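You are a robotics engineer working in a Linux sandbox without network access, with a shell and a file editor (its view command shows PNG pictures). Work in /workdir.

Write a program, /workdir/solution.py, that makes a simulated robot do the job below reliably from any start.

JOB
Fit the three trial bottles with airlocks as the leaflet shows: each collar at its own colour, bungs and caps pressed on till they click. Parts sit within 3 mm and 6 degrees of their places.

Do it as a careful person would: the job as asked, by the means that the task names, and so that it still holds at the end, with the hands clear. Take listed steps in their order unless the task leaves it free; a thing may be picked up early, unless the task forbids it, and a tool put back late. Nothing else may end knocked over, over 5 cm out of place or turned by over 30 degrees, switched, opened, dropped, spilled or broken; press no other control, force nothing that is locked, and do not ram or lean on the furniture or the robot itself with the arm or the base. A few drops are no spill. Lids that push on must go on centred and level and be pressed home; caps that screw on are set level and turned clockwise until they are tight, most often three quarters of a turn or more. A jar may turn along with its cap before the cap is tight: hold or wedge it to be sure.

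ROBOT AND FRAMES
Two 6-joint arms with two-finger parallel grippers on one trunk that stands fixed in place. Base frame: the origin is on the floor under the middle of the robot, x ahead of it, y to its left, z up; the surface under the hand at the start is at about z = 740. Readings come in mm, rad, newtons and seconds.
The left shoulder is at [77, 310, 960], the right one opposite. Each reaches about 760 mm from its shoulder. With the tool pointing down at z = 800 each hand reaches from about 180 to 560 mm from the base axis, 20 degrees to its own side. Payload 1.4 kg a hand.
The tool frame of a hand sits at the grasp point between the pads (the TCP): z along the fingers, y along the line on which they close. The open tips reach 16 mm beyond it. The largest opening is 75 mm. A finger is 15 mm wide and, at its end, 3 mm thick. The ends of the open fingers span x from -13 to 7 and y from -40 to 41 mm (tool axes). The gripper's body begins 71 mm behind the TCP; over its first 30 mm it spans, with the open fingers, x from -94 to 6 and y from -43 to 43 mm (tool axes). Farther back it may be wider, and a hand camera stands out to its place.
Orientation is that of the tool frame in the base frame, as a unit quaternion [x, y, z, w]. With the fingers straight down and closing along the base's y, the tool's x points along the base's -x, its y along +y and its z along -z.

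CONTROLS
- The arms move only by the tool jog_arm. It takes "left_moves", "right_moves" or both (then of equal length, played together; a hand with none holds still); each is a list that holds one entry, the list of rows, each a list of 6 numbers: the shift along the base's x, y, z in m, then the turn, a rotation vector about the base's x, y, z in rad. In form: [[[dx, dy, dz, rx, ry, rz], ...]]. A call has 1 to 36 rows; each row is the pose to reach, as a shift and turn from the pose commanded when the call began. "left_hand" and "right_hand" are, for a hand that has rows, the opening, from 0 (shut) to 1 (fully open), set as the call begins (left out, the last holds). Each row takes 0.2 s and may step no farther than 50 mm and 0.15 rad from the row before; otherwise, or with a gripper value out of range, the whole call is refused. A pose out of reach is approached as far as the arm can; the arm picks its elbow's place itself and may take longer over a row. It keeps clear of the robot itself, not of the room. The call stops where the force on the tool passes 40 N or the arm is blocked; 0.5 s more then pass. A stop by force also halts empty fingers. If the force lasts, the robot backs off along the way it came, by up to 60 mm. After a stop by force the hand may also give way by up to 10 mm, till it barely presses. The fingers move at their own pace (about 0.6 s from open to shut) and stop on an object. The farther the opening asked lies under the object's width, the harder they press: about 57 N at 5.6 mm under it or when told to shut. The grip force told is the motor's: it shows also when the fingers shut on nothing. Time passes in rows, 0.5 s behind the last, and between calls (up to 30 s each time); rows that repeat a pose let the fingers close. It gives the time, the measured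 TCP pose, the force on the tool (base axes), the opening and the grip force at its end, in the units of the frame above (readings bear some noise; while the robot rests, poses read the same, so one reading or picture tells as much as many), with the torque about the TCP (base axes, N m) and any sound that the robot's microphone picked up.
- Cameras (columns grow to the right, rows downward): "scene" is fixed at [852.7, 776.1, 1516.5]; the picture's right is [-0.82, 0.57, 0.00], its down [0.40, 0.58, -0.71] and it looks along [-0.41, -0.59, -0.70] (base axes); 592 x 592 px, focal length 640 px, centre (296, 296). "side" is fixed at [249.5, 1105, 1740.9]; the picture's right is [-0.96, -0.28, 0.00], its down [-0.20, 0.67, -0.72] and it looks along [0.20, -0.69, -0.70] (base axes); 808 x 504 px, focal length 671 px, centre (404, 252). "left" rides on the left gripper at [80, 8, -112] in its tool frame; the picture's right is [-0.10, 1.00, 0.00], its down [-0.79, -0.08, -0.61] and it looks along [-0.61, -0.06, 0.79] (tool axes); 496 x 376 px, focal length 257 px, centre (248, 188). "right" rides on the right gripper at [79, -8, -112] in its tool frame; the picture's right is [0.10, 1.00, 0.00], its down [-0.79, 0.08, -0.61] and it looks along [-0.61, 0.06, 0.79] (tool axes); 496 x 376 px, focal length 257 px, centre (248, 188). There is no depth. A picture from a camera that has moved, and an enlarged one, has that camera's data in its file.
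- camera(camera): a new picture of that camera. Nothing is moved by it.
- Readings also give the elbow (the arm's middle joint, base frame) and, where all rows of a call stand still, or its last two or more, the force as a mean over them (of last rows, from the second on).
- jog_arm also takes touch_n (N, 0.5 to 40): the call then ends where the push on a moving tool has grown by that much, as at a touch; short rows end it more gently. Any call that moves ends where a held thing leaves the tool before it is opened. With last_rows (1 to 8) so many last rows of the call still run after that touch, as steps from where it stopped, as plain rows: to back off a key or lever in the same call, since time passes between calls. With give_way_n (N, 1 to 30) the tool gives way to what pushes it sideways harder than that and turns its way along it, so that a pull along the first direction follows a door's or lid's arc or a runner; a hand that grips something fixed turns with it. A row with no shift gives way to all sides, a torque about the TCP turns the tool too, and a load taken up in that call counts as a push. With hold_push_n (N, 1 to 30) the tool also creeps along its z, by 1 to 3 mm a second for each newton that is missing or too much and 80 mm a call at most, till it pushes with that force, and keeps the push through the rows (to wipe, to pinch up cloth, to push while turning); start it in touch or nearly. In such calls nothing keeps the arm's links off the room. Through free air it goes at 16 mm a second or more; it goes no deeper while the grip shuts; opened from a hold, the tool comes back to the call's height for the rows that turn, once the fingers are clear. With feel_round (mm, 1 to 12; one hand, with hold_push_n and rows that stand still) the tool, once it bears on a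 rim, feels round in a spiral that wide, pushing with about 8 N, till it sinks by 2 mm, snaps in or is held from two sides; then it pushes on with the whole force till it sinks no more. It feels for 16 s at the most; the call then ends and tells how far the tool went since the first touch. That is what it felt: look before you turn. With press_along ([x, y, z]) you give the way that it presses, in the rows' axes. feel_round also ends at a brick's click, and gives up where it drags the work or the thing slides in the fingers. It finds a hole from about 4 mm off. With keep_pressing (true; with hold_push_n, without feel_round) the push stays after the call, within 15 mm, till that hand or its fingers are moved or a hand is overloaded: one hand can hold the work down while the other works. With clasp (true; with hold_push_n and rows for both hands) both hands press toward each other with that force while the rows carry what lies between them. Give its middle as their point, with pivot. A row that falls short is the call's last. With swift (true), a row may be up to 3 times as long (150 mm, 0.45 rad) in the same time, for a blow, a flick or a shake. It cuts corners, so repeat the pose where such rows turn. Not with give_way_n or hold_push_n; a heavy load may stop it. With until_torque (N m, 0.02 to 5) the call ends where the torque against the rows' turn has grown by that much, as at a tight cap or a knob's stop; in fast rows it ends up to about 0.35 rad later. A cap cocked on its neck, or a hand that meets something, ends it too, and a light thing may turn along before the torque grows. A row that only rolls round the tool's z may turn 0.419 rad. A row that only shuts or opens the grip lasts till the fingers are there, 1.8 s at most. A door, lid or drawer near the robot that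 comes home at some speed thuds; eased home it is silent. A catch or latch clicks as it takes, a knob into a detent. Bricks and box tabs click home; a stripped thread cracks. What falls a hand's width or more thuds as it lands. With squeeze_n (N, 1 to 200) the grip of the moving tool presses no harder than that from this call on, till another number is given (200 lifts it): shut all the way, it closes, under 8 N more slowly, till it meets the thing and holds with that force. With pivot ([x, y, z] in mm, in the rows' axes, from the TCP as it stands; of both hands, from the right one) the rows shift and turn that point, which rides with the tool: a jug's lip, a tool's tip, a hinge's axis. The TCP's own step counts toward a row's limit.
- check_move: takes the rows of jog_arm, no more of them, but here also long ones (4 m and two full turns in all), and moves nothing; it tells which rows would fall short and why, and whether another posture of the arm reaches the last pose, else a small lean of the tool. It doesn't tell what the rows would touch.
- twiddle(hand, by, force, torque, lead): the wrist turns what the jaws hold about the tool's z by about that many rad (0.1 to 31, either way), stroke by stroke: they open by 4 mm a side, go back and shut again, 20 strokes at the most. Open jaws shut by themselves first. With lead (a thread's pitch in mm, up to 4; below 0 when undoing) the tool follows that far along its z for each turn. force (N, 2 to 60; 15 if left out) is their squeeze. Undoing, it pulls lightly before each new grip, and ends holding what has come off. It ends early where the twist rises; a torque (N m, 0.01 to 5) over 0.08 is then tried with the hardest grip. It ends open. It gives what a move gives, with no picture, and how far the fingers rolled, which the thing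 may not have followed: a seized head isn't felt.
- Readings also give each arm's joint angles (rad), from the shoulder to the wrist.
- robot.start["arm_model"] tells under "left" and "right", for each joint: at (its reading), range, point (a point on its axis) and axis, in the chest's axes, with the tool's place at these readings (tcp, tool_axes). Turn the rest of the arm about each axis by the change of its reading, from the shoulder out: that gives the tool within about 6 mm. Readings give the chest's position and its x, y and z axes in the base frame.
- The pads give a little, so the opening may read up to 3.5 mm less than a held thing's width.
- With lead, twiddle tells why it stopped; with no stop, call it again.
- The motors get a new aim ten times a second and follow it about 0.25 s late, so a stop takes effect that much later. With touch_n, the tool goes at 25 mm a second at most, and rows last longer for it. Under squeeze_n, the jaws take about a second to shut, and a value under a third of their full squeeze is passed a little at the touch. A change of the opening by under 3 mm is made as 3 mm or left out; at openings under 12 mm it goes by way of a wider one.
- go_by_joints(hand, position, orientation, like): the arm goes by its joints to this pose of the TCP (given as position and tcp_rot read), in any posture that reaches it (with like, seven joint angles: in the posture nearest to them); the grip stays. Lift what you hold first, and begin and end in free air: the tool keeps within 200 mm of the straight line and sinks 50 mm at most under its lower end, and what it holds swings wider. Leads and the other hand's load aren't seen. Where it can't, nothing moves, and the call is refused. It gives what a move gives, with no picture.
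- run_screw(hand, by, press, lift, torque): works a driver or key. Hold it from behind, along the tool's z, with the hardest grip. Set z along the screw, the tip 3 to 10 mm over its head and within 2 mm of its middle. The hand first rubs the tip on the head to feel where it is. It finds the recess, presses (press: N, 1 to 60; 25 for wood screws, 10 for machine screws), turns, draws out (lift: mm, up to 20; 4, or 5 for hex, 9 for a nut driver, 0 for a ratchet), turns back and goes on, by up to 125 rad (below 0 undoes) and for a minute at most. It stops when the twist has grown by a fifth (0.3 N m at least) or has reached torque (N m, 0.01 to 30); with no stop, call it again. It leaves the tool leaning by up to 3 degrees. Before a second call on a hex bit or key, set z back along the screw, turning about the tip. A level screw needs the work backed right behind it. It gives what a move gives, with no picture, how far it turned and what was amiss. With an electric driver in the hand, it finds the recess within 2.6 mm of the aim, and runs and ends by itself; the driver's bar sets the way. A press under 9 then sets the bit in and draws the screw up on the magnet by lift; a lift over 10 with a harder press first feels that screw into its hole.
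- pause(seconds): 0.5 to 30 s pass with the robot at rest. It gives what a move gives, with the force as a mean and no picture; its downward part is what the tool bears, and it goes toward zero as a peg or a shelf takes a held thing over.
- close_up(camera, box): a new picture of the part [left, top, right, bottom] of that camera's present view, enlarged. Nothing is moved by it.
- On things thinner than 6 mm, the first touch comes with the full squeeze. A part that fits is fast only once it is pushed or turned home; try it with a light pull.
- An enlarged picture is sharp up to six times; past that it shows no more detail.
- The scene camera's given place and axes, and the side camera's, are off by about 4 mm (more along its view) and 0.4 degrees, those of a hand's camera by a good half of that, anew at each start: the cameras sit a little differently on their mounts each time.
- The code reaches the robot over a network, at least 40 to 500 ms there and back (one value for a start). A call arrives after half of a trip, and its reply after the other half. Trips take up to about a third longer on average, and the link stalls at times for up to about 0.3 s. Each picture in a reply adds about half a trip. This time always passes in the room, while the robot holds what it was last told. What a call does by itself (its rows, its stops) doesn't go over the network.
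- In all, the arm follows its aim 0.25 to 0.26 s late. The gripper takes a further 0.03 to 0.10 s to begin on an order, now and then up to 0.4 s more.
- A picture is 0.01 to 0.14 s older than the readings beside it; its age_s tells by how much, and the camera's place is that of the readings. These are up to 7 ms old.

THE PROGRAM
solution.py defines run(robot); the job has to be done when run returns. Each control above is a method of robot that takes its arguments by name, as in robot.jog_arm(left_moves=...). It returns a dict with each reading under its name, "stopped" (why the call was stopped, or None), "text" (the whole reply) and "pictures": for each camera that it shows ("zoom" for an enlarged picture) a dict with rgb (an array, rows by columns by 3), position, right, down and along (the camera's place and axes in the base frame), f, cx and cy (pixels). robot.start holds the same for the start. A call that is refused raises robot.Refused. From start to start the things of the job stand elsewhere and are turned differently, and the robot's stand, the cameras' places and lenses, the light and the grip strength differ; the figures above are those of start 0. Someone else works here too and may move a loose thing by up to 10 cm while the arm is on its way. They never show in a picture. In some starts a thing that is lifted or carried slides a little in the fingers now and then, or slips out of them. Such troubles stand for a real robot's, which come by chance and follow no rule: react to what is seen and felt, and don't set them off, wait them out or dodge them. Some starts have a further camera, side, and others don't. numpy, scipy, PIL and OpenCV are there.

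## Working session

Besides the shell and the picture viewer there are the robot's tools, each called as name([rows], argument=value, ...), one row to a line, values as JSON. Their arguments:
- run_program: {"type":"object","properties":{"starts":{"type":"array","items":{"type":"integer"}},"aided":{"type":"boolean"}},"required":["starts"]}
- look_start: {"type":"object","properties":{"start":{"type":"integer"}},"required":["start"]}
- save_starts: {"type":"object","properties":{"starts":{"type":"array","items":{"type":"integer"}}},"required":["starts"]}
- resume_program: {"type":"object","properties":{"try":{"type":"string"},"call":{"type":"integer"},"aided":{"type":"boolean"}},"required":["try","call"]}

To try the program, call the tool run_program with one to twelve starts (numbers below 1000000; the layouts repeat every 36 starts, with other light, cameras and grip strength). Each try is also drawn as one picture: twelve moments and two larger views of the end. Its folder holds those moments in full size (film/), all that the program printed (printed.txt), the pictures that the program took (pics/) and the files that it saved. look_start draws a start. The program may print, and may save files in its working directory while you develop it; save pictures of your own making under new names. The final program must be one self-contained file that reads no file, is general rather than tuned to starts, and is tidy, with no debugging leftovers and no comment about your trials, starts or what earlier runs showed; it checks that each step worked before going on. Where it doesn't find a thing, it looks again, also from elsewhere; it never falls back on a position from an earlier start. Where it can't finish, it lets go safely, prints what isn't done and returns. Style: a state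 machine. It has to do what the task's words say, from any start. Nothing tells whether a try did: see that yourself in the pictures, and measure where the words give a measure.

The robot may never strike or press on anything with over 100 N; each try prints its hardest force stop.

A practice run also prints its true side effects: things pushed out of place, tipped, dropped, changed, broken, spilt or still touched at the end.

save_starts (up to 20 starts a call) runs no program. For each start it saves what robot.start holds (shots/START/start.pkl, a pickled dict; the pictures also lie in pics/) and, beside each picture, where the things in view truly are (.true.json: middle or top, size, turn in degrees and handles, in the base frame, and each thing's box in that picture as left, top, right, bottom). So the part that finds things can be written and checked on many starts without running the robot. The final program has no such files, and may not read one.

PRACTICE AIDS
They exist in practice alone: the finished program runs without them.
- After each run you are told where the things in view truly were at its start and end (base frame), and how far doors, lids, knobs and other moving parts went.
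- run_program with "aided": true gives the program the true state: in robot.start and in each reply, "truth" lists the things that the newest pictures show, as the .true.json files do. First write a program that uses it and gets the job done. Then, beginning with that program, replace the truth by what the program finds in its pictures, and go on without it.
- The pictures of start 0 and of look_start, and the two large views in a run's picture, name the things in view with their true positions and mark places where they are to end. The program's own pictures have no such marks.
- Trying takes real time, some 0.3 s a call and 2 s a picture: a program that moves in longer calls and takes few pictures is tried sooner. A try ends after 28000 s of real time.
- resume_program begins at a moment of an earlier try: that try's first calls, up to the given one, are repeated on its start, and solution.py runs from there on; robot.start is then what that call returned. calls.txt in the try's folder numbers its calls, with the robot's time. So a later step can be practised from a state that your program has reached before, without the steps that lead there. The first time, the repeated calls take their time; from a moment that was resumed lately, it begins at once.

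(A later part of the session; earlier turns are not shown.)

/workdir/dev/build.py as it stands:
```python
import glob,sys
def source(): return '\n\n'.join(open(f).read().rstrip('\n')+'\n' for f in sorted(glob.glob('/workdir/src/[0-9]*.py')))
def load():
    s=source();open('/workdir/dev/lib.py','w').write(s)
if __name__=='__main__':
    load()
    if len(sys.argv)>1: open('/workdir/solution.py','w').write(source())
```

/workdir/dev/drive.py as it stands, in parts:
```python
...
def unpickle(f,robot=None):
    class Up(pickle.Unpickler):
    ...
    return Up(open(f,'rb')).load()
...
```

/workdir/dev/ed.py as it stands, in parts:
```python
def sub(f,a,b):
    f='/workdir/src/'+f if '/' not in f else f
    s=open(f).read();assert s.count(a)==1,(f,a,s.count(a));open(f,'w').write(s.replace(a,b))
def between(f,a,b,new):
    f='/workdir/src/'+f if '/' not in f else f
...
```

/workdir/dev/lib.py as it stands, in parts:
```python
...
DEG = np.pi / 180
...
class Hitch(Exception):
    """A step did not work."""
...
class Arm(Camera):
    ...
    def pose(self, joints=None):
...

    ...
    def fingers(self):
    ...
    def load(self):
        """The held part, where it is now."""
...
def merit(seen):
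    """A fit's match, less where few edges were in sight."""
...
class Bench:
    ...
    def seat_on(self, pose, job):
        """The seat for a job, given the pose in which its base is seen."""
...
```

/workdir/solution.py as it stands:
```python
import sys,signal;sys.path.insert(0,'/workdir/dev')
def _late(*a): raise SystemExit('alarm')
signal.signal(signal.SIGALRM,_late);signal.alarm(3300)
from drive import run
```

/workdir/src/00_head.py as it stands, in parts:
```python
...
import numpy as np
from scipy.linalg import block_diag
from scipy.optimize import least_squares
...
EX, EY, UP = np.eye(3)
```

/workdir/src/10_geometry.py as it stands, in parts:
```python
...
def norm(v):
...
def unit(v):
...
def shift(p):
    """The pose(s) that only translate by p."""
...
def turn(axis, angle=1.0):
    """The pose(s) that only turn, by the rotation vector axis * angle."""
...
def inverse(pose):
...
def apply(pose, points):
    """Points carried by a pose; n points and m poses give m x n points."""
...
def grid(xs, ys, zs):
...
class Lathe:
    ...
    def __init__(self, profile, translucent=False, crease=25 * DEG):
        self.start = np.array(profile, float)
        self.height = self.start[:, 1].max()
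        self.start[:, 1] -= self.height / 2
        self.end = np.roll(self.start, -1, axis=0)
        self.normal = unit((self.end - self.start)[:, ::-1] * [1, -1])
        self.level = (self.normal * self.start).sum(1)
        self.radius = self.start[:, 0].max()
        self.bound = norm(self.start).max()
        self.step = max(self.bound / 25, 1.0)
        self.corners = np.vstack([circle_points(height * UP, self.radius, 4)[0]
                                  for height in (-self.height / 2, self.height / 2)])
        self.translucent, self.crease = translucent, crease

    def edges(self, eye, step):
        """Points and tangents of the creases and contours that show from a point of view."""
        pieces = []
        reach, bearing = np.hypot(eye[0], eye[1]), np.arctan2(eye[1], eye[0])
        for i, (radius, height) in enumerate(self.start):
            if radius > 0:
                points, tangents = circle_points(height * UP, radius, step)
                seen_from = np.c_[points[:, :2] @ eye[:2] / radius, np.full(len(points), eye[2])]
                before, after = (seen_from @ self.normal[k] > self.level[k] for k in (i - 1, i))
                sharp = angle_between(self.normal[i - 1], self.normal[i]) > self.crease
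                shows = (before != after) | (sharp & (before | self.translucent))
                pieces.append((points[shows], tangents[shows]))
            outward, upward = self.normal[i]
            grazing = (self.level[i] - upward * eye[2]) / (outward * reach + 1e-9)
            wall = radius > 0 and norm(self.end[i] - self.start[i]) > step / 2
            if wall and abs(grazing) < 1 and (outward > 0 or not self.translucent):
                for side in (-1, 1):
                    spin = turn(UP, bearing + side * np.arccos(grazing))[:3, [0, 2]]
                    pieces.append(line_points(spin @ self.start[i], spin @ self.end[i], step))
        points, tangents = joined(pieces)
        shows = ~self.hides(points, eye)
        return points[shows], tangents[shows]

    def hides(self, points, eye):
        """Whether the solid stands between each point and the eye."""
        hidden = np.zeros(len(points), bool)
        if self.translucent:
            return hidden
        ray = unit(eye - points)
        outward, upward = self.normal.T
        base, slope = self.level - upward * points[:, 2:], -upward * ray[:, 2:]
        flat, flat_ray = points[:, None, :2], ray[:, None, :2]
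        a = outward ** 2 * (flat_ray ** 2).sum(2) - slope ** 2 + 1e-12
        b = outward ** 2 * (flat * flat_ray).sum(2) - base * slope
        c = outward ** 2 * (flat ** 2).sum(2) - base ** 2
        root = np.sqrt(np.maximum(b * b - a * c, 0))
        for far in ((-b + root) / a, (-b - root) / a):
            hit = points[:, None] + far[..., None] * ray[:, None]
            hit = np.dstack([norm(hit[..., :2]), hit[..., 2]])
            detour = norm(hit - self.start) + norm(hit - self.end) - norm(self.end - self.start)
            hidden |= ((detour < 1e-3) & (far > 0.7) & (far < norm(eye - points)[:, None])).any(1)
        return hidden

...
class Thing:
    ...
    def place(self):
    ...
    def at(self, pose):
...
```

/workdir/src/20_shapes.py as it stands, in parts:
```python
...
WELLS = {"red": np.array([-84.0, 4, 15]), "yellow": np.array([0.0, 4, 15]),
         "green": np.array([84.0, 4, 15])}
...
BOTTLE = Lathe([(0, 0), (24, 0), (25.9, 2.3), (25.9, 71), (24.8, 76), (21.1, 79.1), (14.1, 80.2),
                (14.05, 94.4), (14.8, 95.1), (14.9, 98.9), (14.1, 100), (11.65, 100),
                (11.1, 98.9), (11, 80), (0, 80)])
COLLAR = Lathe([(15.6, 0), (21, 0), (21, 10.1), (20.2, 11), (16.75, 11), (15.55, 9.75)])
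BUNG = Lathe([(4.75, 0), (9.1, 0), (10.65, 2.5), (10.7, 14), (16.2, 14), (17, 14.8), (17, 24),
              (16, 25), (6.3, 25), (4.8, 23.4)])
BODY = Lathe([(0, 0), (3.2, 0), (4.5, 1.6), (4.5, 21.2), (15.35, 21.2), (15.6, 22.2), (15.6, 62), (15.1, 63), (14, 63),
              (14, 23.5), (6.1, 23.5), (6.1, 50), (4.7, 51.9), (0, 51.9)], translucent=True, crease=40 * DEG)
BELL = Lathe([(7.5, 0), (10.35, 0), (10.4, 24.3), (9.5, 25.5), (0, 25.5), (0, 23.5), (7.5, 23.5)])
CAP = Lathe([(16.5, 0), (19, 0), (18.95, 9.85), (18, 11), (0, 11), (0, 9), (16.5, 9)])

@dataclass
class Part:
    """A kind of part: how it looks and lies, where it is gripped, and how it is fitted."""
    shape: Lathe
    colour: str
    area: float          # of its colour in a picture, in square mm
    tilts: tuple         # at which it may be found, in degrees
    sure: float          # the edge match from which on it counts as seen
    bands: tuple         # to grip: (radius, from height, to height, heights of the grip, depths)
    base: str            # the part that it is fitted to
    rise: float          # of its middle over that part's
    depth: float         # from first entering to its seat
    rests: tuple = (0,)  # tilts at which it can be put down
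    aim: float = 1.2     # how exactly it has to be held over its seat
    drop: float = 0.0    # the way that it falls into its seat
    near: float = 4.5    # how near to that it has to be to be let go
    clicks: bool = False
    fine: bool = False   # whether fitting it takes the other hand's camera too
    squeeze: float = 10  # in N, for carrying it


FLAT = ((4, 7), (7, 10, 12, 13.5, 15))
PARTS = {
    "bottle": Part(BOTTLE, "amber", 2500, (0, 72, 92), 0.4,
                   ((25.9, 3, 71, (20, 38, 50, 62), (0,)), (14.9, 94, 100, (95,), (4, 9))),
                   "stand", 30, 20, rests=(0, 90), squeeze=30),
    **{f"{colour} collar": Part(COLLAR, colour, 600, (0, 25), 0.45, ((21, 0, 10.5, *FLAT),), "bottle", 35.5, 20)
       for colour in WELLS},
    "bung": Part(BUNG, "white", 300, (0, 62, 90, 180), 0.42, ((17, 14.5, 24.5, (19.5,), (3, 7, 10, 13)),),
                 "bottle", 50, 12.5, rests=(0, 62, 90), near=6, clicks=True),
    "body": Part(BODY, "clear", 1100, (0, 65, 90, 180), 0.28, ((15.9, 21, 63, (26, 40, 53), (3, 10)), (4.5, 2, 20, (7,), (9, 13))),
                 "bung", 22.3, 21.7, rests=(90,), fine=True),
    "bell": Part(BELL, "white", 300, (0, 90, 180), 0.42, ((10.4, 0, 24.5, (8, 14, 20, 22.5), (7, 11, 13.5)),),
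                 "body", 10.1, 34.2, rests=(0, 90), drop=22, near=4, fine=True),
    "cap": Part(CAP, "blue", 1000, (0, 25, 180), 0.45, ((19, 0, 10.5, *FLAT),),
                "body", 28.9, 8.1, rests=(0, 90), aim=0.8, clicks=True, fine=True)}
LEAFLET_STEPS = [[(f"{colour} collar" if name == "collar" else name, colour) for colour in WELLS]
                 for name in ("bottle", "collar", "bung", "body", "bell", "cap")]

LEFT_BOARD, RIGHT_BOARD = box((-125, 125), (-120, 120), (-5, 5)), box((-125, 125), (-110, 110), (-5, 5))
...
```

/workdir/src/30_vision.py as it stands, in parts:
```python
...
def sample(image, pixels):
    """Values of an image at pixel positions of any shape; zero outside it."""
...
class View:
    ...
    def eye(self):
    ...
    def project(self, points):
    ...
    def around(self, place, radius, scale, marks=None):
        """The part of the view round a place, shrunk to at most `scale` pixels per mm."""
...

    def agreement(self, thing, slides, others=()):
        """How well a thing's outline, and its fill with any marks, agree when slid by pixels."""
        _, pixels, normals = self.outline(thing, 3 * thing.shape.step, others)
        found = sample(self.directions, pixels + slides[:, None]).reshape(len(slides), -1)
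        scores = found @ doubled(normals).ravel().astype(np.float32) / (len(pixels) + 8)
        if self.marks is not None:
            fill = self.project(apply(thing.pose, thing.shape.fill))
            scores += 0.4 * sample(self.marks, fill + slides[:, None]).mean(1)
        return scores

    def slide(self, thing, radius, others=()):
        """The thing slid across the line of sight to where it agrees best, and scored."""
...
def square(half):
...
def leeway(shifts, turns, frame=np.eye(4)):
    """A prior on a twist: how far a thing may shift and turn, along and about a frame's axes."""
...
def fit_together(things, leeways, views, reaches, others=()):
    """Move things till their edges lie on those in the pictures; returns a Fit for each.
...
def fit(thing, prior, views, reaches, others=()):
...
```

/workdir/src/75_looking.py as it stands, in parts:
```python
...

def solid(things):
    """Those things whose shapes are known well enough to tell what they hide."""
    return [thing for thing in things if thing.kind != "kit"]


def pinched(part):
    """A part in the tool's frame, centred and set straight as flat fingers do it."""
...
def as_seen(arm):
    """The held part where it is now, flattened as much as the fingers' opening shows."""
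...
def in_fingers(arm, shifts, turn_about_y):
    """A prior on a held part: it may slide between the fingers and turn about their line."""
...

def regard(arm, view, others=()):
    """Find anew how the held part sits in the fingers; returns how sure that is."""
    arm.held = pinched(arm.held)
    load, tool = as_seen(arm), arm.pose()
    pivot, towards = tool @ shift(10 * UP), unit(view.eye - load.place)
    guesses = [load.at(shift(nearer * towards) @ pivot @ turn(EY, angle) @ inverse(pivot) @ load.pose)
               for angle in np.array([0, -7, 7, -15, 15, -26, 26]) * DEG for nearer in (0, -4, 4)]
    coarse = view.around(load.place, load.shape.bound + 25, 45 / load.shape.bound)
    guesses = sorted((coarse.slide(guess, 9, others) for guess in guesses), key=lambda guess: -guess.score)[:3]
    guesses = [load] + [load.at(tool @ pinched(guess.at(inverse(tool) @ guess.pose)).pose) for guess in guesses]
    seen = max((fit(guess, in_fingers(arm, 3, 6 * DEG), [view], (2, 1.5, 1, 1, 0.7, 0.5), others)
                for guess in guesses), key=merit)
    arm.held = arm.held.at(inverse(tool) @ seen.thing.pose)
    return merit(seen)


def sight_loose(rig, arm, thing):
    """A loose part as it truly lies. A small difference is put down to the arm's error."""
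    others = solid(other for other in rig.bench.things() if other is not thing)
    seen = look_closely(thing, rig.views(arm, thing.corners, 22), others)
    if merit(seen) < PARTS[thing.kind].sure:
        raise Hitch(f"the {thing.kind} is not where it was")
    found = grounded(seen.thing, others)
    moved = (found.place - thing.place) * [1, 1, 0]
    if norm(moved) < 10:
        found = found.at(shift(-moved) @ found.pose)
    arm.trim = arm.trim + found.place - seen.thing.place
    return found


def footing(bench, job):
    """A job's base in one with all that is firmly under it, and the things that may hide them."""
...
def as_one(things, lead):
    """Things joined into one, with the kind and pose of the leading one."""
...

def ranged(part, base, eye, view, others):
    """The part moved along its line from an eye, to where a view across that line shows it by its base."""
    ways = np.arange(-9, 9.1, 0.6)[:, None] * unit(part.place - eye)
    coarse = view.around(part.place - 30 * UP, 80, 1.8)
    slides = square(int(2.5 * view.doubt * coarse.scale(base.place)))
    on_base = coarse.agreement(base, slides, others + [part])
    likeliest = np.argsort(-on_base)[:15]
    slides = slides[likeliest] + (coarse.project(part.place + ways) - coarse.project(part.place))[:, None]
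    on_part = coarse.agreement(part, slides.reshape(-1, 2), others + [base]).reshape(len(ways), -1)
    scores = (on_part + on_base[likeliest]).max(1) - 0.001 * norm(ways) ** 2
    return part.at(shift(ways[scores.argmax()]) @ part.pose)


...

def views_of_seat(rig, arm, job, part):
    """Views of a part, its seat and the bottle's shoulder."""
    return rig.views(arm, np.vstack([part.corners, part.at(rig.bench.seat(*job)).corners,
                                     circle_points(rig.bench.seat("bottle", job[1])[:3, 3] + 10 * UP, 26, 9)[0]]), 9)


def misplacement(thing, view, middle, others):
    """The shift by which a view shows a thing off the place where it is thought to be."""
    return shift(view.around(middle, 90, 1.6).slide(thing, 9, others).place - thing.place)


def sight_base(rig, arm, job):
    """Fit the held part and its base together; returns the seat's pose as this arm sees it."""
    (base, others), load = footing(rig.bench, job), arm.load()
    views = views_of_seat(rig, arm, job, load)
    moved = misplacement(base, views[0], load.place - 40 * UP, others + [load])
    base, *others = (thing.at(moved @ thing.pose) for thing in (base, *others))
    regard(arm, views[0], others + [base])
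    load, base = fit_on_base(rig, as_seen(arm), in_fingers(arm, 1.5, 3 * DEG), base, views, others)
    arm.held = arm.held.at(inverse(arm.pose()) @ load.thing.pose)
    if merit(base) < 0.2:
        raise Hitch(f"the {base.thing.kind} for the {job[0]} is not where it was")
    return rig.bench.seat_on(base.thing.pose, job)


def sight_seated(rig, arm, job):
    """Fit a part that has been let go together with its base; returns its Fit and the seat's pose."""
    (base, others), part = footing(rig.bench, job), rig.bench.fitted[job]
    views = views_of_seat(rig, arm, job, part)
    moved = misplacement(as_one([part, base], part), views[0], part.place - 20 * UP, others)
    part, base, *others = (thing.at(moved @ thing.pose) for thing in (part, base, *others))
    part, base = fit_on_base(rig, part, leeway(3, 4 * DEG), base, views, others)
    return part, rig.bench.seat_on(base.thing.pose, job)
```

```bash
cd /workdir/dev; cat > t_osc.py <<'E'
from drive import *
import glob
d=sorted(glob.glob('/workdir/runs/%s*'%sys.argv[1]))[0];a,b=map(int,sys.argv[2:4])
JL=pickle.load(open(d+'/jogs.pkl','rb'))
job,_,_=unpickle(sorted(glob.glob(d+'/ck/*'))[3]);A={x.name:x for x in job.rig.arms}
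for n,st,c,nm,q0,a0,path,q in JL:
    if a<=n<=b:
        arm=A[nm];print(n,st,c,nm[0],'asked',(arm.pose(q0+path[-1]-a0)-arm.pose(q0))[:3,3],'got',(arm.pose(q)-arm.pose(q0))[:3,3],'lag',(path[-1]-q)/DEG*10,'runup',np.sign(path[len(path)//3]-path[-1]).astype(int))
E
python3 t_osc.py 029_start1 360 402;  H=40 UP=-20 python3 z.py 029_start1 366 369 372 375 378
```

```text
360 carry go l asked [ 246.9 -209.5   89.1] got [ 247.6 -207.    93.5] lag [-1.1  2.9 -0.6  4.8  5.3  3.3] runup [ 1 -1  1 -1 -1 -1]
361 carry descend l asked [  0.2   0.1 -14.1] got [ -3.9  -1.8 -14.7] lag [-1.3  2.8  2.1 -8.3 -5.7 -4.8] runup [ 1 -1 -1  1  1  1]
364 align descend l asked [ 6.2 -0.8 -7.6] got [ 7.2 -0.6 -6.8] lag [-1.5  3.4  1.6 -5.4 -5.5 -6.4] runup [ 1 -1 -1  1  1  1]
367 align descend l asked [-6.2  2.2  0.4] got [-6.8  1.9 -0.2] lag [-1.4  1.8  4.3 -9.6 -6.4 -5.8] runup [ 1 -1 -1  1  1  1]
370 align descend l asked [0.4 1.1 0.3] got [-0.4  0.9  0. ] lag [-1.3  2.8  2.2 -9.2 -7.3 -5.5] runup [ 1 -1 -1  1  1  1]
373 align descend l asked [ 3.2  0.1 -0.7] got [ 4.9 -0.2  0.4] lag [-0.6  1.9  4.9 -7.7 -5.7 -5.8] runup [ 1 -1 -1  1  1  1]
376 align descend l asked [-3.6 -0.  -0.1] got [-4.3  0.9 -2. ] lag [-1.   3.3 -2.  -1.8 -4.7 -7.1] runup [ 1 -1 -1  1  1  1]
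379 align descend l asked [ 3.5 -2.5  0.5] got [ 3.3 -2.8  2.2] lag [-0.8  3.9  1.2 -6.2 -4.3 -5.3] runup [ 1 -1 -1  1  1  1]
382 align descend l asked [-2.7  1.9  0.2] got [-2.   1.7  0.4] lag [-0.   3.1  2.7 -5.9 -1.7 -4.6] runup [ 1 -1 -1  1  1  1]
385 insert creep l asked [  0.    0.1 -16.4] got [ -1.1   0.3 -17.3] lag [ 0.4  3.3  1.6 -7.4 -0.  -3.6] runup [-1 -1 -1  1 -1 -1]
388 insert creep l asked [-0.  -0.  22.2] got [ 2.7 -0.7 17.8] lag [ 0.8 -1.4 -2.9  6.9  0.1 -3.3] runup [-1  1  1 -1 -1 -1]
389 insert descend l asked [ 0.5 -0.9 -0.6] got [-1.3 -1.1  5. ] lag [ -0.1   1.8   6.3 -10.   -4.   -3.1] runup [ 1 -1 -1  1  1  1]
390 watch go r asked [ 324.4  640.  -153. ] got [ 321.9  640.4 -156.1] lag [ 0.2  2.  -2.9 -5.2 -4.4 -6.2] runup [-1 -1  1  1  1  1]
393 align descend l asked [-1.4  1.4 -5. ] got [-2.2  2.4 -7.3] lag [-0.3  3.4 -1.9 -2.9 -2.2 -5.9] runup [ 1 -1 -1  1  1  1]
396 align descend l asked [ 0.7 -0.9  1.1] got [ 1.1 -1.5  2.6] lag [ 0.1  4.2 -0.2 -4.  -2.4 -4. ] runup [ 1 -1 -1  1  1  1]
399 insert creep l asked [  0.    0.1 -16.7] got [ -0.4   0.4 -17.1] lag [-0.3  3.3  1.5 -7.  -2.7 -4.5] runup [-1 -1 -1  1 -1 -1]
402 release grip l asked [-1.2 -0.1  2.5] got [0.9 0.5 0.2] lag [-0.3  0.3 -0.3  1.7  1.3  0.6] runup [0 0 0 0 0 0]
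```

View /workdir/tmp/m.jpg

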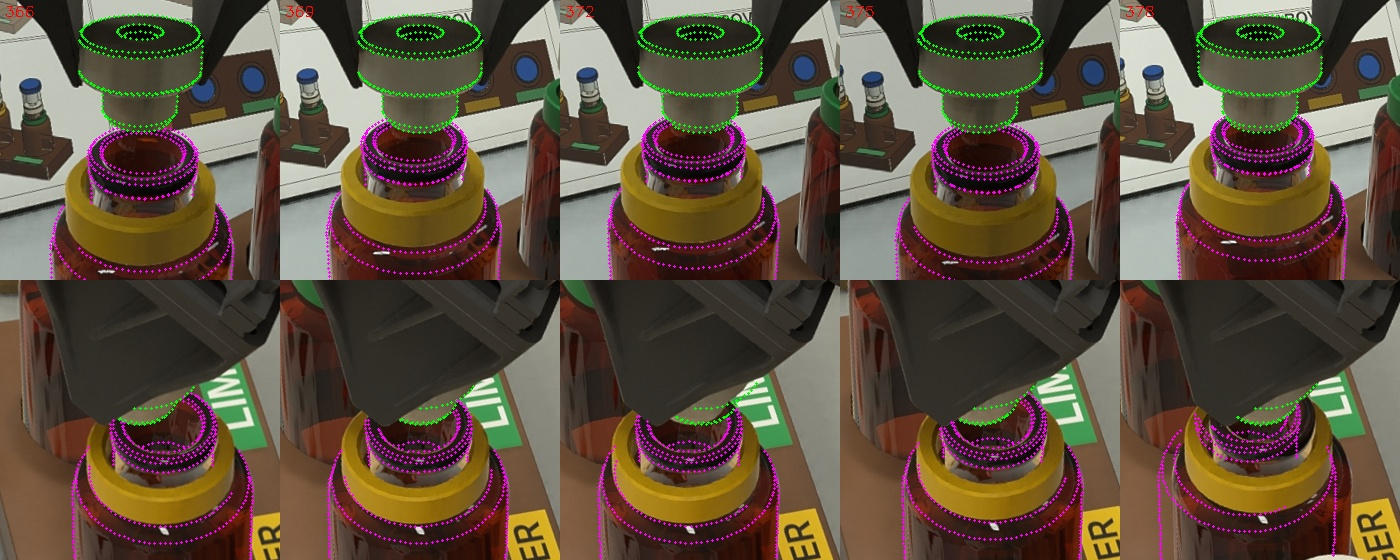

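```bash
cd /workdir/dev; python3 build.py; python3 t_parts.py 9 3 1 4 5 10 2>&1 | cut -c1-420; grep found ../runs/029_start9/out.txt | cut -c1-400
```

```text
9 46.0s [28] 18
   bott 0.52; bott 0.53; bott 0.48; red  0.63; yell 0.69; gree 0.68; bung 0.64; bell 0.57; bell 0.61; bell 0.66; bung 0.59; bung 0.52 ?[454. 290. 760.] 120; body 0.40; body 0.43; body 0.40; cap 0.74 ?[ 440. -212.  755.] 0; cap 0.69 ?[ 347. -183.  746.] 0; cap 0.74
3 52.5s [25] 18
   bott 0.57; bott 0.52 ![ 6.  4. -0.] 0/0; bott 0.54 ![7. 2. 1.] 90/90; red  0.68; yell 0.69; gree 0.61; bell 0.66; bell 0.63; bung 0.62 ![5. 6. 1.] 0/0; bung 0.61; bung 0.60 ?[309. 341. 752.] 0; bell 0.59; body 0.39; body 0.42; body 0.38; cap 0.73 ?[ 411. -228.  757.] 5; cap 0.70 ?[ 299. -245.  747.] 3; cap 0.65
1 44.8s [23] 18
   bott 0.59; bott 0.59; bott 0.60; red  0.68; yell 0.68; gree 0.64; bung 0.63; bung 0.61 ?[356. 413. 752.] 0; bell 0.67; bell 0.64; bell 0.62; bung 0.64; body 0.41; body 0.39; body 0.40; cap 0.71 ?[437. -60. 755.] 0; cap 0.69; cap 0.61 ?[ 381. -130.  753.] 23
4 49.0s [26] 18
   bott 0.57; bott 0.52 ![-5.  6. -0.] 0/0; bott 0.53 ![-2.  8. -0.] 0/0; red  0.68; yell 0.66; gree 0.69 ![-7.  5.  0.] 0/0; bell 0.65; bell 0.68; bell 0.67; bung 0.63 ![-5.  4.  0.] 1/0; bung 0.54; bung 0.56 ?[239. 436. 752.] 1; body 0.36; body 0.44; body 0.44; cap 0.65 ?[ 325. -194.  756.] 1; cap 0.72; cap 0.67 ?[303. -84. 756.] 1
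5 56.2s [28] 18
   bott 0.52; bott 0.54; bott 0.54; red  0.67; yell 0.68; gree 0.63; bell 0.62; bell 0.66; bung 0.60; bung 0.61; bung 0.62 ?[343. 243. 762.] 0; bell 0.64; body 0.38; body 0.32; body 0.34; cap 0.69 ?[ 431. -255.  756.] 1; cap 0.75 ?[ 287. -313.  746.] 0; cap 0.70
10 50.5s [29] 18
   bott 0.61; bott 0.61; bott 0.60; red  0.66; yell 0.62; gree 0.72; bung 0.60; bell 0.63; bell 0.62; bung 0.43 ?[434. 374. 761.] 66; bung 0.60; bell 0.67; body 0.41; body 0.43; body 0.37; cap 0.75 ?[ 432. -162.  755.] 1; cap 0.74 ?[415. -51. 756.] 0; cap 0.65
    found 31 bottle [668 447 790] t0 0.52; bottle [707 532 766] t90 0.52; bottle [715 349 783] t66 0.50; red collar [479 471 755] t0 0.63; yellow collar [539 344 755] t0 0.69; green collar [552 537 755] t0 0.68; bung [425 544 762] t0 0.64; bell [ 660 -105  750] t89 0.57; bell [644   8 751] t92 0.60; bell [ 647 -206  753] t0 0.66; bung [370 419 754] t61 0.59; bung [454 290 760] t120 0.52; body [506
    found 5 bottle [717 350 783] t65 0.54
    found 6 bottle [578 244 766] t90 0.52
    found 31 bottle [582 244 766] t90 0.52; red collar [478 470 755] t0 0.67; yellow collar [539 341 755] t0 0.67; green collar [552 536 755] t0 0.65; bung [425 543 762] t0 0.61; bell [ 659 -105  751] t94 0.60; bell [644   9 751] t92 0.60; bell [ 648 -205  753] t0 0.66; bung [370 417 754] t61 0.60; bung [498 -92 770] t123 0.41; body [ 448 -115  781] t0 0.45; body [ 520 -182  781] t0 0.41; body [ 4
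    found 6 bung [496 -85 764] t55 0.42
    found 31 bell [ 659 -106  751] t94 0.60; bell [644   8 751] t91 0.61; bell [ 648 -206  753] t0 0.66; bung [496 -88 764] t59 0.40; body [ 447 -115  781] t0 0.43; body [ 520 -182  781] t0 0.39; body [416 347 766] t91 0.20; cap [ 439 -212  755] t0 0.72; cap [ 347 -183  746] t0 0.70; cap [348 -42 746] t1 0.67
    found 31 bell [ 657 -102  750] t88 0.52; bell [640  10 751] t86 0.58; bell [ 645 -202  753] t0 0.61; bung [454 291 760] t119 0.54; body [482 -87 765] t89 0.34; body [ 517 -178  781] t0 0.35; body [ 444 -113  781] t0 0.41; cap [ 344 -182  745] t0 0.71; cap [ 438 -209  755] t1 0.73; cap [345 -41 745] t1 0.70
```

View /workdir/tmp/a9.png

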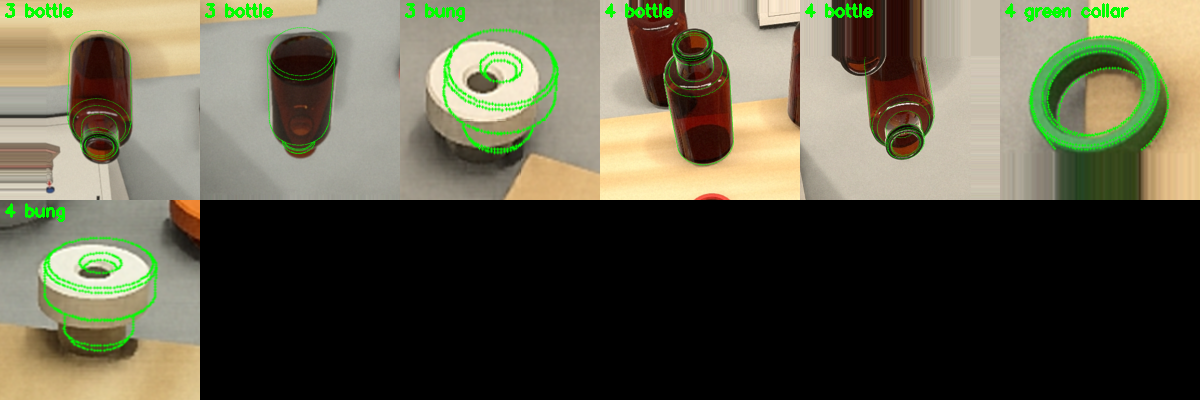

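```bash
cd /workdir/runs; for d in 029_start1 029_start4 029_start5 029_start10 029_start9; do echo "== $d"; awk '/^[a-z_]+ call/{st=$1} /^    jog/{ if(/snap|stop|thud|click|sound/) print st, $0}' $d/out.txt | sed 's/  */ /g' | cut -c1-170; done; grep -h -A12 '^press call 403' 029_start1/out.txt | sed 's/  */ /g' | cut -c1-150
```

```text
== 029_start1
press jog 292 l [581.1 293.5 871.5] lag [-19.7 -0.8 -21.8] F [ 0. 0.4 23.7] w 18.3 0.0 heard: snap
press jog 347 l [606. 125. 876.3] lag [-22.9 7.3 -23.8] F [ 0. -0.1 16.2] w 18.5 0.1 heard: snap
press jog 411 l [594.5 210.3 875.7] lag [-17.1 2.9 -19.3] F [ 0.4 -0.4 16.4] w 18.5 0.0 heard: snap
press jog 820 l [586. 294.1 919.3] lag [-16.5 0.5 -17.7] F [-5.3 -0.5 13.9] w 18.0 0.0 heard: snap
press jog 865 l [593.5 209.5 912.9] lag [-38.3 4.7 -32.4] F [-4.8 1.1 22.2] w 17.6 0.0 heard: snap
press jog 920 l [606.9 126.4 907.7] lag [-49.8 17.3 -42.9] F [-2.3 0.6 26.7] w 18.0 0.1 heard: snap
== 029_start4
press jog 324 l [295.8 260.9 877.6] lag [-5.7 0. -5.9] F [ 0.2 -1. 22.6] w 18.3 0.2 heard: snap
press jog 359 l [432. 162.4 875.2] lag [ -6.6 1.3 -12.5] F [-1. 0.8 24.2] w 18.3 0.1 heard: snap
press jog 394 l [367.7 211.2 877. ] lag [ 0.2 -0.6 -9.7] F [ 0.6 -0.4 24. ] w 17.6 0.4 heard: snap
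press jog 656 l [297.1 260.3 920.9] lag [-5.4 0.2 -6.9] F [-0.3 -0.3 20.5] w 17.6 0.3 heard: snap
press jog 690 l [367. 210.1 922. ] lag [-3.3 1.3 -6.5] F [ 1.9 0.3 14.1] w 18.3 0.1 heard: snap
press jog 730 l [434.9 161.9 921.3] lag [-2.3 0.6 -8.9] F [-0.9 1.1 15.8] w 17.9 0.1 heard: snap
== 029_start5
press jog 290 l [347.2 109.7 875.9] lag [ 0.1 -0.6 -9.8] F [-1.4 -0.1 23.8] w 18.4 0.1 heard: snap
press jog 329 l [420.3 72.8 870.2] lag [ -8.1 3.9 -16.3] F [-1.6 1.5 26.3] w 18.4 0.0 heard: snap
press jog 366 l [497.1 40.7 873.5] lag [-20.2 9.8 -20.4] F [ 0.3 0.5 21.3] w 18.3 0.0 heard: snap
pick jog 455 r [ 360. -338.8 836.1] lag [-0.4 -1. -0.9] F [-1. -0.8 -0.1] w 0.0 0.1 stopped in row 7 (right hand): the held thing left the tool; the commanded pose is now
press jog 650 l [346.1 109. 917.6] lag [ -7.2 4.3 -13.6] F [ 0.2 0. 25.7] w 18.4 0.1 heard: snap
press jog 692 l [423.3 74. 916.3] lag [ -5.6 2.8 -17. ] F [-1.3 0.7 25.6] w 18.4 0.0 heard: snap
press jog 736 l [498.7 39.3 918.4] lag [-17.9 8. -20.1] F [-1.7 0.4 19.6] w 18.4 0.0 heard: snap
== 029_start10
press jog 276 l [496.8 194.9 874.8] lag [ -9.8 1.6 -14.1] F [-3.6 1. 20.7] w 17.8 0.0 heard: snap
press jog 325 l [429.5 143.9 875.6] lag [ -7.5 2.3 -11.7] F [ 1.3 -0.4 20.6] w 17.6 0.0 heard: snap
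press jog 374 l [559.8 246.9 870.4] lag [-21.2 2.3 -22.3] F [ 0.7 0.9 27.7] w 17.8 0.4 heard: snap
press jog 673 l [427.2 141.4 919.7] lag [ -4.8 0.3 -10.1] F [ 1.2 -0.5 19.4] w 18.0 0.1 heard: snap
press jog 718 l [496.5 194.4 916.3] lag [ -8.5 0.8 -16. ] F [-2.3 0.9 24.6] w 18.4 0.0 heard: snap
press jog 759 l [558.5 247.8 913.5] lag [-27. 3.1 -24. ] F [-1.1 -0.3 25.2] w 18.0 0.1 heard: snap
== 029_start9
press jog 389 l [448.8 51.1 871.2] lag [ -6.5 5.3 -18.9] F [ 0.8 0.9 27.9] w 17.5 0.0 heard: snap
press jog 469 l [418.5 217.7 876.3] lag [ -7. 0.5 -11.3] F [ 0.7 0.1 22.8] w 17.5 0.1 heard: snap
press call 403 t=799 real=939 cpu=147
 jog 404 r [ 203.4 -520.6 1051.6] lag [-2.2 2.3 0.3] F [ 2.1 -3.6 3.6] w 75.0 0.0
 jog 405 l [594.6 210.6 911. ] lag [-2.1 -0.2 -2.2] F [-12.3 2.6 -2.4] w 42.5 0.0
 jog 406 l [596.9 211. 914.3] lag [-2.2 -0.5 -2.7] F [-11.1 2.3 -2.4] w 18.5 0.2
 fit 408 bung m0.71/661 bottle m0.47/689 rel [-0.1 -0.3 0.5] 0.5 deg base [ 1. -0.2 0.3] 0.2
 jog 409 l [594.9 210.2 888.3] lag [ 1.7 -2.5 -2.4] F [-7. 1.9 0.1] w 18.5 0.1
 jog 410 l [596.7 209.4 880.1] lag [ 0.4 0.8 -3. ] F [-1.4 1.5 3.2] w 18.5 0.0
 jog 411 l [594.5 210.3 875.7] lag [-17.1 2.9 -19.3] F [ 0.4 -0.4 16.4] w 18.5 0.0 heard: snap
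 jog 412 l [595.3 210.3 912.2] lag [-1.9 -1.7 2.2] F [-0.4 0.5 -3.2] w 18.5 0.1
check call 412 t=821 real=956 cpu=148
 fit 414 bung m0.72/661 bottle m0.51/705 rel [-0.1 0. 0.1] 0.3 deg base [1.1 0.1 1.1] 0.1
choose call 414 t=821 real=958 cpu=148
 route body [ 534.6 -168.1 781.3] t0 left cost 5.6 slant 45 tilt 45 back 67 trim [0. 0. 0.] -> ('body', 'red')
```

```bash
cd /workdir/runs; f(){ echo "== $1"; awk -v a=$2 -v b=$3 '/^[a-z_]+ call/{n=$3} n>=a && n<=b' $1/out.txt | sed 's/  */ /g' | cut -c1-170 | grep -v '^ jog' ; }; f 029_start4 451 496; cat ../dev/t_route.py; cat 029_start1/printed.txt | head -20
```

```text
== 029_start4
choose call 451 t=797 real=995 cpu=184
 route body [493.6 121.8 755.6] t89 left cost 19.6 slant 90 tilt 0 back 56 trim [0. 0. 0.] -> [ -0. -1. 0. 471.9 431.9 765.6]
approach call 451 t=797 real=1004 cpu=192
 fit 456 body m0.36/1102 d [ 0.1 -0. 0.1 0.1 0. -0.1]
 route body [493.6 121.8 755.6] t89 left cost 19.6 slant 90 tilt 0 back 56 trim [-0.7 -0.5 4.2] -> [ -0. -1. 0. 471.9 431.9 765.6]
pick call 456 t=817 real=1017 cpu=193
carry call 461 t=828 real=1023 cpu=193
 regard 462 body m0.35 d [ 1. 0.1 -1.4 -0. 0.2 -0.6]
put_down call 464 t=838 real=1032 cpu=193
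choose call 468 t=847 real=1038 cpu=193
 route body [471.9 431.9 765.6] t89 left cost 6.2 slant 54 tilt 36 back 66 trim [0. 0. 0.] -> ('body', 'yellow')
approach call 468 t=847 real=1038 cpu=194
 fit 471 body m0.31/672 d [ 0. 0.3 -0.4 0.1 -0. 0.1]
 fit 474 body m0.37/680 d [ 0. -0.5 1.6 -0. 0. 0.1]
 fit 477 body m0.38/648 d [ 0. 0.2 -0.1 0. -0. 0.1]
 fit 480 body m0.37/680 d [ 0.1 -0.4 1.4 0.1 0. 0. ]
## Trying again: the body would not stay in place.
recover call 480 t=864 real=1050 cpu=195
search call 480 t=864 real=1050 cpu=195
 found 6 body [474 435 765] t89 0.42
choose call 489 t=882 real=1062 cpu=197
 route body [474.1 434.7 765.2] t89 left cost 6.2 slant 54 tilt 35 back 66 trim [0. 0. 0.] -> ('body', 'yellow')
approach call 489 t=882 real=1063 cpu=198
 fit 492 body m0.37/672 d [ 0. 0.2 -0.6 -0.4 -0. 0.2]
 fit 495 body m0.34/631 d [-0. -0.1 0.4 0.6 0. 0.2]
 route body [474.1 434.7 765.4] t89 left cost 6.6 slant 54 tilt 35 back 66 trim [-5.2 4.6 -0.4] -> ('body', 'yellow')
pick call 495 t=894 real=1072 cpu=199
from t_parts import *
def setup(n):
    V,S,A=loadrun(n)
    class Rb: start=load(n)
    B=Bench();R=Rig(Rb,B);B.stand=S;B.furniture=furniture(n,V,S);B.loose=pickle.load(open(f'/workdir/tmp/parts{n}.pkl','rb'))
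    for t in B.loose: t.shape=PARTS[t.kind].shape
    for a in R.arms: a.errors,_,a.mount=A[a.name]
    return B,R
if __name__=='__main__':
  for n in map(int,sys.argv[1:]):
    B,R=setup(n);o=[];t0=time.process_time()
    for it in range(40):
        due=B.due()
        if not due: break
        rs=[]
        for k in dict.fromkeys(j[0] for j in due):
            ro=Router(R.arms,B,k);rs+=[ro.route(t) for t in B.loose if t.kind==k]
        r=min(rs,key=lambda r:r.cost);t=r.thing;g=inverse(t.pose)@r.tool
        o.append('%s%d %s %.0f s%.0f t%.0f>%s'%(t.kind[:4],angle_between(t.axis,UP)/DEG,r.arm.name[0],r.cost,angle_between(-g[:3,2],UP)/DEG,angle_between(-r.tool[:3,2],UP)/DEG,r.job[1][0] if r.job else 'REST%d'%round(angle_between(r.rest[:3,2],UP)/DEG)))
        B.loose.remove(t)
        if not np.isfinite(r.cost): o[-1]+=' INF%s'%t.place.round();B.mark_fitted(*[j for j in due if j[0]==t.kind][0])
        elif r.job: B.mark_fitted(*r.job)
        else: B.loose.append(t.at(r.rest))
    print(n,'%.0fs'%(time.process_time()-t0),' | '.join(o),flush=True)
Trying again: the body would not go in.
```

```bash
cd /workdir/dev; cp -r ../src ../tmp/src_029; cat > e.py <<'E'
from ed import *
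G='10_geometry.py'
sub(G,'''        self.translucent, self.crease = translucent, crease
''','''        self.translucent, self.crease = translucent, crease
        self.screening = (abs(self.end - self.start)[:, 0] > 7) | (not translucent)
''')
sub(G,'''        shows = ~self.hides(points, eye)
        return points[shows], tangents[shows]

    def hides(self, points, eye):
        """Whether the solid stands between each point and the eye."""
        hidden = np.zeros(len(points), bool)
        if self.translucent:
            return hidden
        ray = unit(eye - points)
''','''        if self.translucent:
            return points, tangents
        shows = ~self.hides(points, eye)
        return points[shows], tangents[shows]

    def hides(self, points, eye):
        """Whether the solid stands between each point and the eye; of a translucent one, only its floor does."""
        hidden, ray = np.zeros(len(points), bool), unit(eye - points)
''')
sub(G,'''            hidden |= ((detour < 1e-3) & (far > 0.7) & (far < norm(eye - points)[:, None])).any(1)
''','''            hidden |= (self.screening & (detour < 1e-3) & (far > 0.7) & (far < norm(eye - points)[:, None])).any(1)
''')
S='20_shapes.py'
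between(S,'@dataclass\nclass Part:','LEAFLET_STEPS','''@dataclass
class Part:
    """A kind of part: how it looks and lies, where it is gripped, and how it is fitted."""
    shape: Lathe
    colour: str
    area: float          # of its colour in a picture, in square mm
    tilts: tuple         # at which it may be found, in degrees
    sure: float          # the edge match from which on it counts as found
    there: float         # the same for a close look at where it should be
    bands: tuple         # to grip: (radius, from height, to height, heights of the grip, depths)
    base: str            # the part that it is fitted to
    rise: float          # of its middle over that part's
    depth: float         # from first entering to its seat
    rests: tuple = (0,)  # tilts at which it can be put down
    aim: float = 1.2     # how exactly it has to be held over its seat
    drop: float = 0.0    # the way that it falls into its seat
    near: float = 4.5    # how near to that it has to be to be let go
    clicks: bool = False
    fine: bool = True    # whether fitting it takes the other hand's camera too
    squeeze: float = 10  # in N, for carrying it


FLAT = ((4, 7), (7, 10, 12, 13.5, 15))
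PARTS = {
    "bottle": Part(BOTTLE, "amber", 2500, (0, 72, 92), 0.4, 0.27,
                   ((25.9, 3, 71, (20, 38, 50, 62), (0,)), (14.9, 94, 100, (95,), (4, 9))),
                   "stand", 30, 20, rests=(0, 90), fine=False, squeeze=30),
    **{f"{colour} collar": Part(COLLAR, colour, 600, (0, 25), 0.45, 0.45, ((21, 0, 10.5, *FLAT),),
                                "bottle", 35.5, 20, fine=False) for colour in WELLS},
    "bung": Part(BUNG, "white", 300, (0, 62, 90, 180), 0.47, 0.42, ((17, 14.5, 24.5, (19.5,), (3, 7, 10, 13)),),
                 "bottle", 50, 12.5, rests=(0, 62, 90), near=6, clicks=True),
    "body": Part(BODY, "clear", 1100, (0, 65, 90, 180), 0.28, 0.24,
                 ((15.9, 21, 63, (26, 40, 53), (3, 10)), (4.5, 2, 20, (7,), (9, 13))),
                 "bung", 22.3, 21.7, rests=(90,), near=7),
    "bell": Part(BELL, "white", 300, (0, 90, 180), 0.47, 0.42, ((10.4, 0, 24.5, (8, 14, 20, 22.5), (7, 11, 13.5)),),
                 "body", 10.1, 34.2, rests=(0, 90), drop=22, near=4),
    "cap": Part(CAP, "blue", 1000, (0, 25, 180), 0.45, 0.45, ((19, 0, 10.5, *FLAT),),
                "body", 28.9, 8.1, rests=(0, 90), aim=0.8, clicks=True)}
''')
V='30_vision.py'
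sub(V,'''    def agreement(self, thing, slides, others=()):
        """How well a thing's outline, and its fill with any marks, agree when slid by pixels."""''',
'''    def agreement(self, thing, slides, others=(), few=8):
        """How well a thing's outline, and its fill with any marks, agree when slid by pixels.

        An outline of which only `few` points show counts half.
        """''')
sub(V,'(len(pixels) + 8)','(len(pixels) + few)')
open('/workdir/src/'+V,'a').write('''

def best_offset(anchor, thing, ways, spread, views, others):
    """The one of these shifts of a thing against an anchor that the views together bear out best."""
    middle = max(anchor.place, thing.place, key=lambda place: place[2]) - 25 * UP
    scores = -0.03 * (norm(ways) / spread) ** 2
    for view in views:
        coarse = view.around(middle, 90, 1.6)
        scale, slides = coarse.scale(middle), coarse.project(middle + ways) - coarse.project(middle)
        slack, half = int(2.2 * view.doubt * scale), int(abs(slides).max()) + 1
        on_anchor = coarse.agreement(anchor, square(slack), [*others, thing], 25)
        on_anchor -= 0.02 * (norm(square(slack)) / scale / view.doubt) ** 2
        on_thing = coarse.agreement(thing, square(slack + half), [*others, anchor], 25)
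        windows = sliding_window_view(on_thing.reshape(2 * (slack + half) + 1, -1), (2 * slack + 1,) * 2)
        both = (windows + on_anchor.reshape(windows.shape[2:])).max((2, 3))
        scores += sample(both, slides + half + 0.5)
    return ways[scores.argmax()]
''')
sub('00_head.py','from scipy.linalg','from numpy.lib.stride_tricks import sliding_window_view\nfrom scipy.linalg')
L='75_looking.py'
between(L,'def regard(','def sight_loose','''def regard(arm, view, others=(), margin=0.0):
    """Find how the held part sits in the fingers. It counts as having slid if that fits better by a margin."""
    arm.held = pinched(arm.held)
    load, tool = as_seen(arm), arm.pose()
    pivot, towards = tool @ shift(10 * UP), unit(view.eye - load.place)
    guesses = [load.at(shift(nearer * towards) @ pivot @ turn(EY, angle) @ inverse(pivot) @ load.pose)
               for angle in np.array([0, -7, 7, -15, 15, -26, 26]) * DEG for nearer in (0, -4, 4)]
    coarse = view.around(load.place, load.shape.bound + 25, 45 / load.shape.bound)
    guesses = sorted((coarse.slide(guess, 9, others) for guess in guesses), key=lambda guess: -guess.score)[:3]
    guesses = [load] + [load.at(tool @ pinched(guess.at(inverse(tool) @ guess.pose)).pose) for guess in guesses]
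    stayed, *slid = (fit(guess, in_fingers(arm, 3, 6 * DEG), [view], (2, 1.5, 1, 1, 0.7, 0.5), others)
                     for guess in guesses)
    seen = max(stayed, *slid, key=merit)
    kept = fit(load, in_fingers(arm, 0.7, 1.5 * DEG), [view], (1, 0.7, 0.5), others)
    if merit(seen) > merit(kept) + margin:
        arm.held = arm.held.at(inverse(tool) @ seen.thing.pose)


'''.replace('''    stayed, *slid = (fit(guess, in_fingers(arm, 3, 6 * DEG), [view], (2, 1.5, 1, 1, 0.7, 0.5), others)
                     for guess in guesses)
    seen = max(stayed, *slid, key=merit)
''','''    seen = max((fit(guess, in_fingers(arm, 3, 6 * DEG), [view], (2, 1.5, 1, 1, 0.7, 0.5), others)
                for guess in guesses), key=merit)
'''))
sub(L,'def sight_loose(rig, arm, thing):','def sight_loose(rig, arm, thing, lenience):')
sub(L,'if merit(seen) < PARTS[thing.kind].sure:','if merit(seen) * lenience < PARTS[thing.kind].there:')
between(L,'def ranged(','def views_of_seat','''def shifted(way, *things):
    return [thing.at(shift(way) @ thing.pose) for thing in things]


def fit_on_base(part, prior, base, views, others):
    return fit_together([part, base], [prior, leeway(2.5, 0.7 * DEG)], views, (2, 1.5, 1, 0.7, 0.5), others)


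''')
between(L,'def misplacement(',None,'''def sight_base(rig, arm, job):
    """Fit the held part and its base together, and trim the arm by it; returns the seat's pose."""
    base, others = footing(rig.bench, job)
    views = views_of_seat(rig, arm, job, arm.load())
    regard(arm, views[0], others + [base], 0.07)
    load = as_seen(arm)
    way = best_offset(load, base, grid(OFFSETS, OFFSETS, OFFSETS), 3 if arm.trim.any() else 5, views, others)
    sight = unit(load.place - views[0].eye)
    nearer = 0.5 * (way @ sight) * sight
    base, *others = shifted(way - nearer, base, *others)
    load, base = fit_on_base(*shifted(-nearer, load), in_fingers(arm, 1.5, 3 * DEG), base, views, others)
    arm.held = arm.held.at(inverse(arm.pose()) @ load.thing.pose)
    if base.match < 0.2 and base.seen > 500:
        raise Hitch(f"the {base.thing.kind} for the {job[0]} is not where it was")
    seat = rig.bench.seat_on(base.thing.pose, job)
    error = rig.bench.seat(*job)[:3, 3] - seat[:3, 3]
    arm.trim = arm.trim + error
    return shift(error) @ seat


def sight_seated(rig, arm, job):
    """Fit a part that has been let go together with its base; returns its Fit and the seat's pose."""
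    (base, others), part = footing(rig.bench, job), rig.bench.fitted[job]
    views = views_of_seat(rig, arm, job, part)
    views[0].doubt, ways = 4.0, grid(OFFSETS[4:-4], OFFSETS[4:-4], np.arange(-2, PARTS[job[0]].depth + 3))
    part, = shifted(best_offset(base, part, ways, 9, views, others), part)
    seen = views[0].around(part.place - 20 * UP, 90, 1.6).slide(as_one([part, base], part), 9, others)
    views[0].doubt, (part, base, *others) = 0.05, shifted(seen.place - part.place, part, base, *others)
    part, base = fit_on_base(part, leeway(3, 4 * DEG), base, views, others)
    return part, rig.bench.seat_on(base.thing.pose, job)
''')
sub(L,'def solid(things):','OFFSETS = np.linspace(-9, 9, 21)\n\n\ndef solid(things):')
E
python3 e.py; python3 build.py; cat > t_rel.py <<'E'
"""Replay the recorded joint fits with the offset search: t_rel.py RUN first last"""
from drive import *
import glob
d=sorted(glob.glob('/workdir/runs/%s*'%sys.argv[1]))[0];a,b=map(int,sys.argv[2:4])
for f in sorted(glob.glob(d+'/ov/*.pkl')):
    n=int(f.split('/')[-1][:4])
    if not a<=n<=b or not('align' in f or 'insert' in f): continue
    th,F,V,O=unpickle(f);t=time.process_time()
    part,base=th
    way=best_offset(part,base,grid(OFFSETS,OFFSETS,OFFSETS),4,V,O);t=time.process_time()-t
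    s=unit(part.place-V[0].eye);nr=.5*(way@s)*s
    base,*O2=shifted(way-nr,base,*O)
    G=fit_on_base(*shifted(-nr,part),leeway(1.5,2*DEG),base,V,O2)
    rel=lambda F:apply(inverse(F[1].thing.pose),F[0].thing.place)
    print(n,len(V),'old %.2f %.2f'%(merit(F[0]),merit(F[1])),rel(F),'way',way,'new %.2f %.2f/%d'%(merit(G[0]),G[1].match,G[1].seen),rel(G),'%.2fs'%t)
E
python3 t_rel.py 029_start1 505 578; python3 t_rel.py 029_start9 400 425
```

```text
508 2 old 0.34 0.31 [-3.6  0.3 59.5] way [-2.7  0.   0. ] new 0.38 0.34/687 [-4.5  2.8 60.3] 0.20s
511 2 old 0.29 0.33 [-1.1 -0.7 50.1] way [ 0.  -0.9  0.9] new 0.29 0.39/713 [-0.  -1.5 48.5] 0.13s
514 2 old 0.40 0.40 [ 4.8  0.2 55.7] way [0. 0. 0.] new 0.40 0.46/735 [ 4.8  0.3 55.7] 0.12s
517 2 old 0.42 0.30 [-0.5 -0.8 45.1] way [-2.7 -1.8  0. ] new 0.40 0.37/722 [-2.5  1.8 45.7] 0.11s
520 2 old 0.41 0.32 [-1.8  0.9 39.4] way [0. 0. 0.] new 0.42 0.35/769 [-1.8  0.9 39.4] 0.12s
524 2 old 0.43 0.40 [ 1.3 -2.5 52.5] way [-0.9 -0.9  0. ] new 0.42 0.35/665 [-0.7 -1.3 53.2] 0.13s
527 2 old 0.42 0.22 [-1.8 -1.5 51.9] way [ 0.9 -0.9  0.9] new 0.39 0.27/678 [-1.1 -1.5 50.8] 0.13s
530 2 old 0.48 0.22 [-2.  -3.2 52.4] way [ 0.9 -1.8  0.9] new 0.47 0.22/725 [-4.5 -3.2 51.9] 0.15s
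533 2 old 0.45 0.22 [-0.9 -3.  51.1] way [0. 0. 0.] new 0.45 0.19/634 [-0.5 -2.5 51.4] 0.17s
536 2 old 0.40 0.22 [-0.6 -0.3 47.1] way [-3.6  0.   0. ] new 0.41 0.21/676 [-1.8  2.7 47.7] 0.19s
539 2 old 0.43 0.32 [ 4.5  4.9 44.9] way [-1.8 -0.9  0. ] new 0.42 0.42/638 [ 4.2  6.2 44.7] 0.13s
543 2 old 0.36 0.39 [ 1.5  0.  48. ] way [-0.9  0.   0. ] new 0.39 0.50/728 [ 1.8  1.6 48. ] 0.14s
546 2 old 0.41 0.27 [-1.4 -1.4 52.7] way [-1.8  0.9 -0.9] new 0.41 0.23/671 [-2.4 -0.3 53. ] 0.13s
549 2 old 0.41 0.23 [-2.3 -2.2 51.2] way [ 0.9 -0.9 -0.9] new 0.42 0.25/731 [-5.6 -2.4 52.8] 0.11s
552 2 old 0.38 0.22 [-3.  -3.1 50.7] way [-0.9  0.   0.9] new 0.44 0.20/642 [-2.1 -3.4 50. ] 0.14s
555 2 old 0.43 0.38 [ 5.3  8.4 53.1] way [0. 0. 0.] new 0.43 0.45/641 [ 5.3  8.4 53.1] 0.15s
558 2 old 0.44 0.33 [-1.5  0.3 49.5] way [0.  0.9 0. ] new 0.42 0.38/733 [-1.5  0.8 49.6] 0.14s
561 2 old 0.42 0.42 [ 0.4 -0.6 42. ] way [0. 0. 0.] new 0.44 0.46/752 [ 0.4 -0.6 42. ] 0.14s
565 2 old 0.42 0.29 [-2.1 -0.4 49.2] way [-1.8  0.   0.9] new 0.44 0.37/707 [-1.   1.  49.5] 0.20s
568 2 old 0.40 0.39 [ 0.7 -0.9 50.6] way [ 0.9  1.8 -0.9] new 0.37 0.37/700 [-0.4  0.4 51. ] 0.15s
571 2 old 0.44 0.34 [-1.1  1.  38.5] way [0. 0. 0.] new 0.44 0.38/748 [-1.2  1.  38.5] 0.14s
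574 2 old 0.43 0.30 [-0.4 -0.  31.5] way [0. 0. 0.] new 0.44 0.39/806 [ 0.6 -0.5 31.3] 0.14s
577 2 old 0.39 0.41 [ 0.1 -1.4 27.4] way [-1.8  0.   0. ] new 0.37 0.38/835 [-0.4 -0.4 28.1] 0.14s
405 2 old 0.84 0.35 [-2.4  2.8 75.9] way [-1.8 -0.9  0. ] new 0.85 0.46/698 [-2.9  3.8 76.4] 0.13s
408 2 old 0.85 0.36 [-0.7  1.5 69.8] way [-1.8 -0.9  0. ] new 0.85 0.49/607 [-1.2  2.3 70.2] 0.11s
411 2 old 0.84 0.40 [ 0.1 -0.7 71.2] way [-2.7 -0.9  0.9] new 0.84 0.49/596 [-1.   0.9 70.3] 0.11s
414 2 old 0.86 0.28 [ 5.1 -5.1 51.9] way [-5.4 -2.7  0.9] new 0.86 0.53/235 [ 2.6 -0.1 50.7] 0.09s
419 2 old 0.76 0.37 [-2.7  3.3 72.4] way [ 0.9 -0.9  0.9] new 0.76 0.40/891 [-2.7  3.6 72.3] 0.11s
422 2 old 0.79 0.43 [-1.1  1.5 70.9] way [0.  0.  0.9] new 0.79 0.44/811 [-1.3  1.6 70.1] 0.09s
425 2 old 0.81 0.45 [-0.5 -0.2 68.2] way [0.  0.  0.9] new 0.81 0.49/752 [-0.5 -0.2 68.2] 0.12s
```

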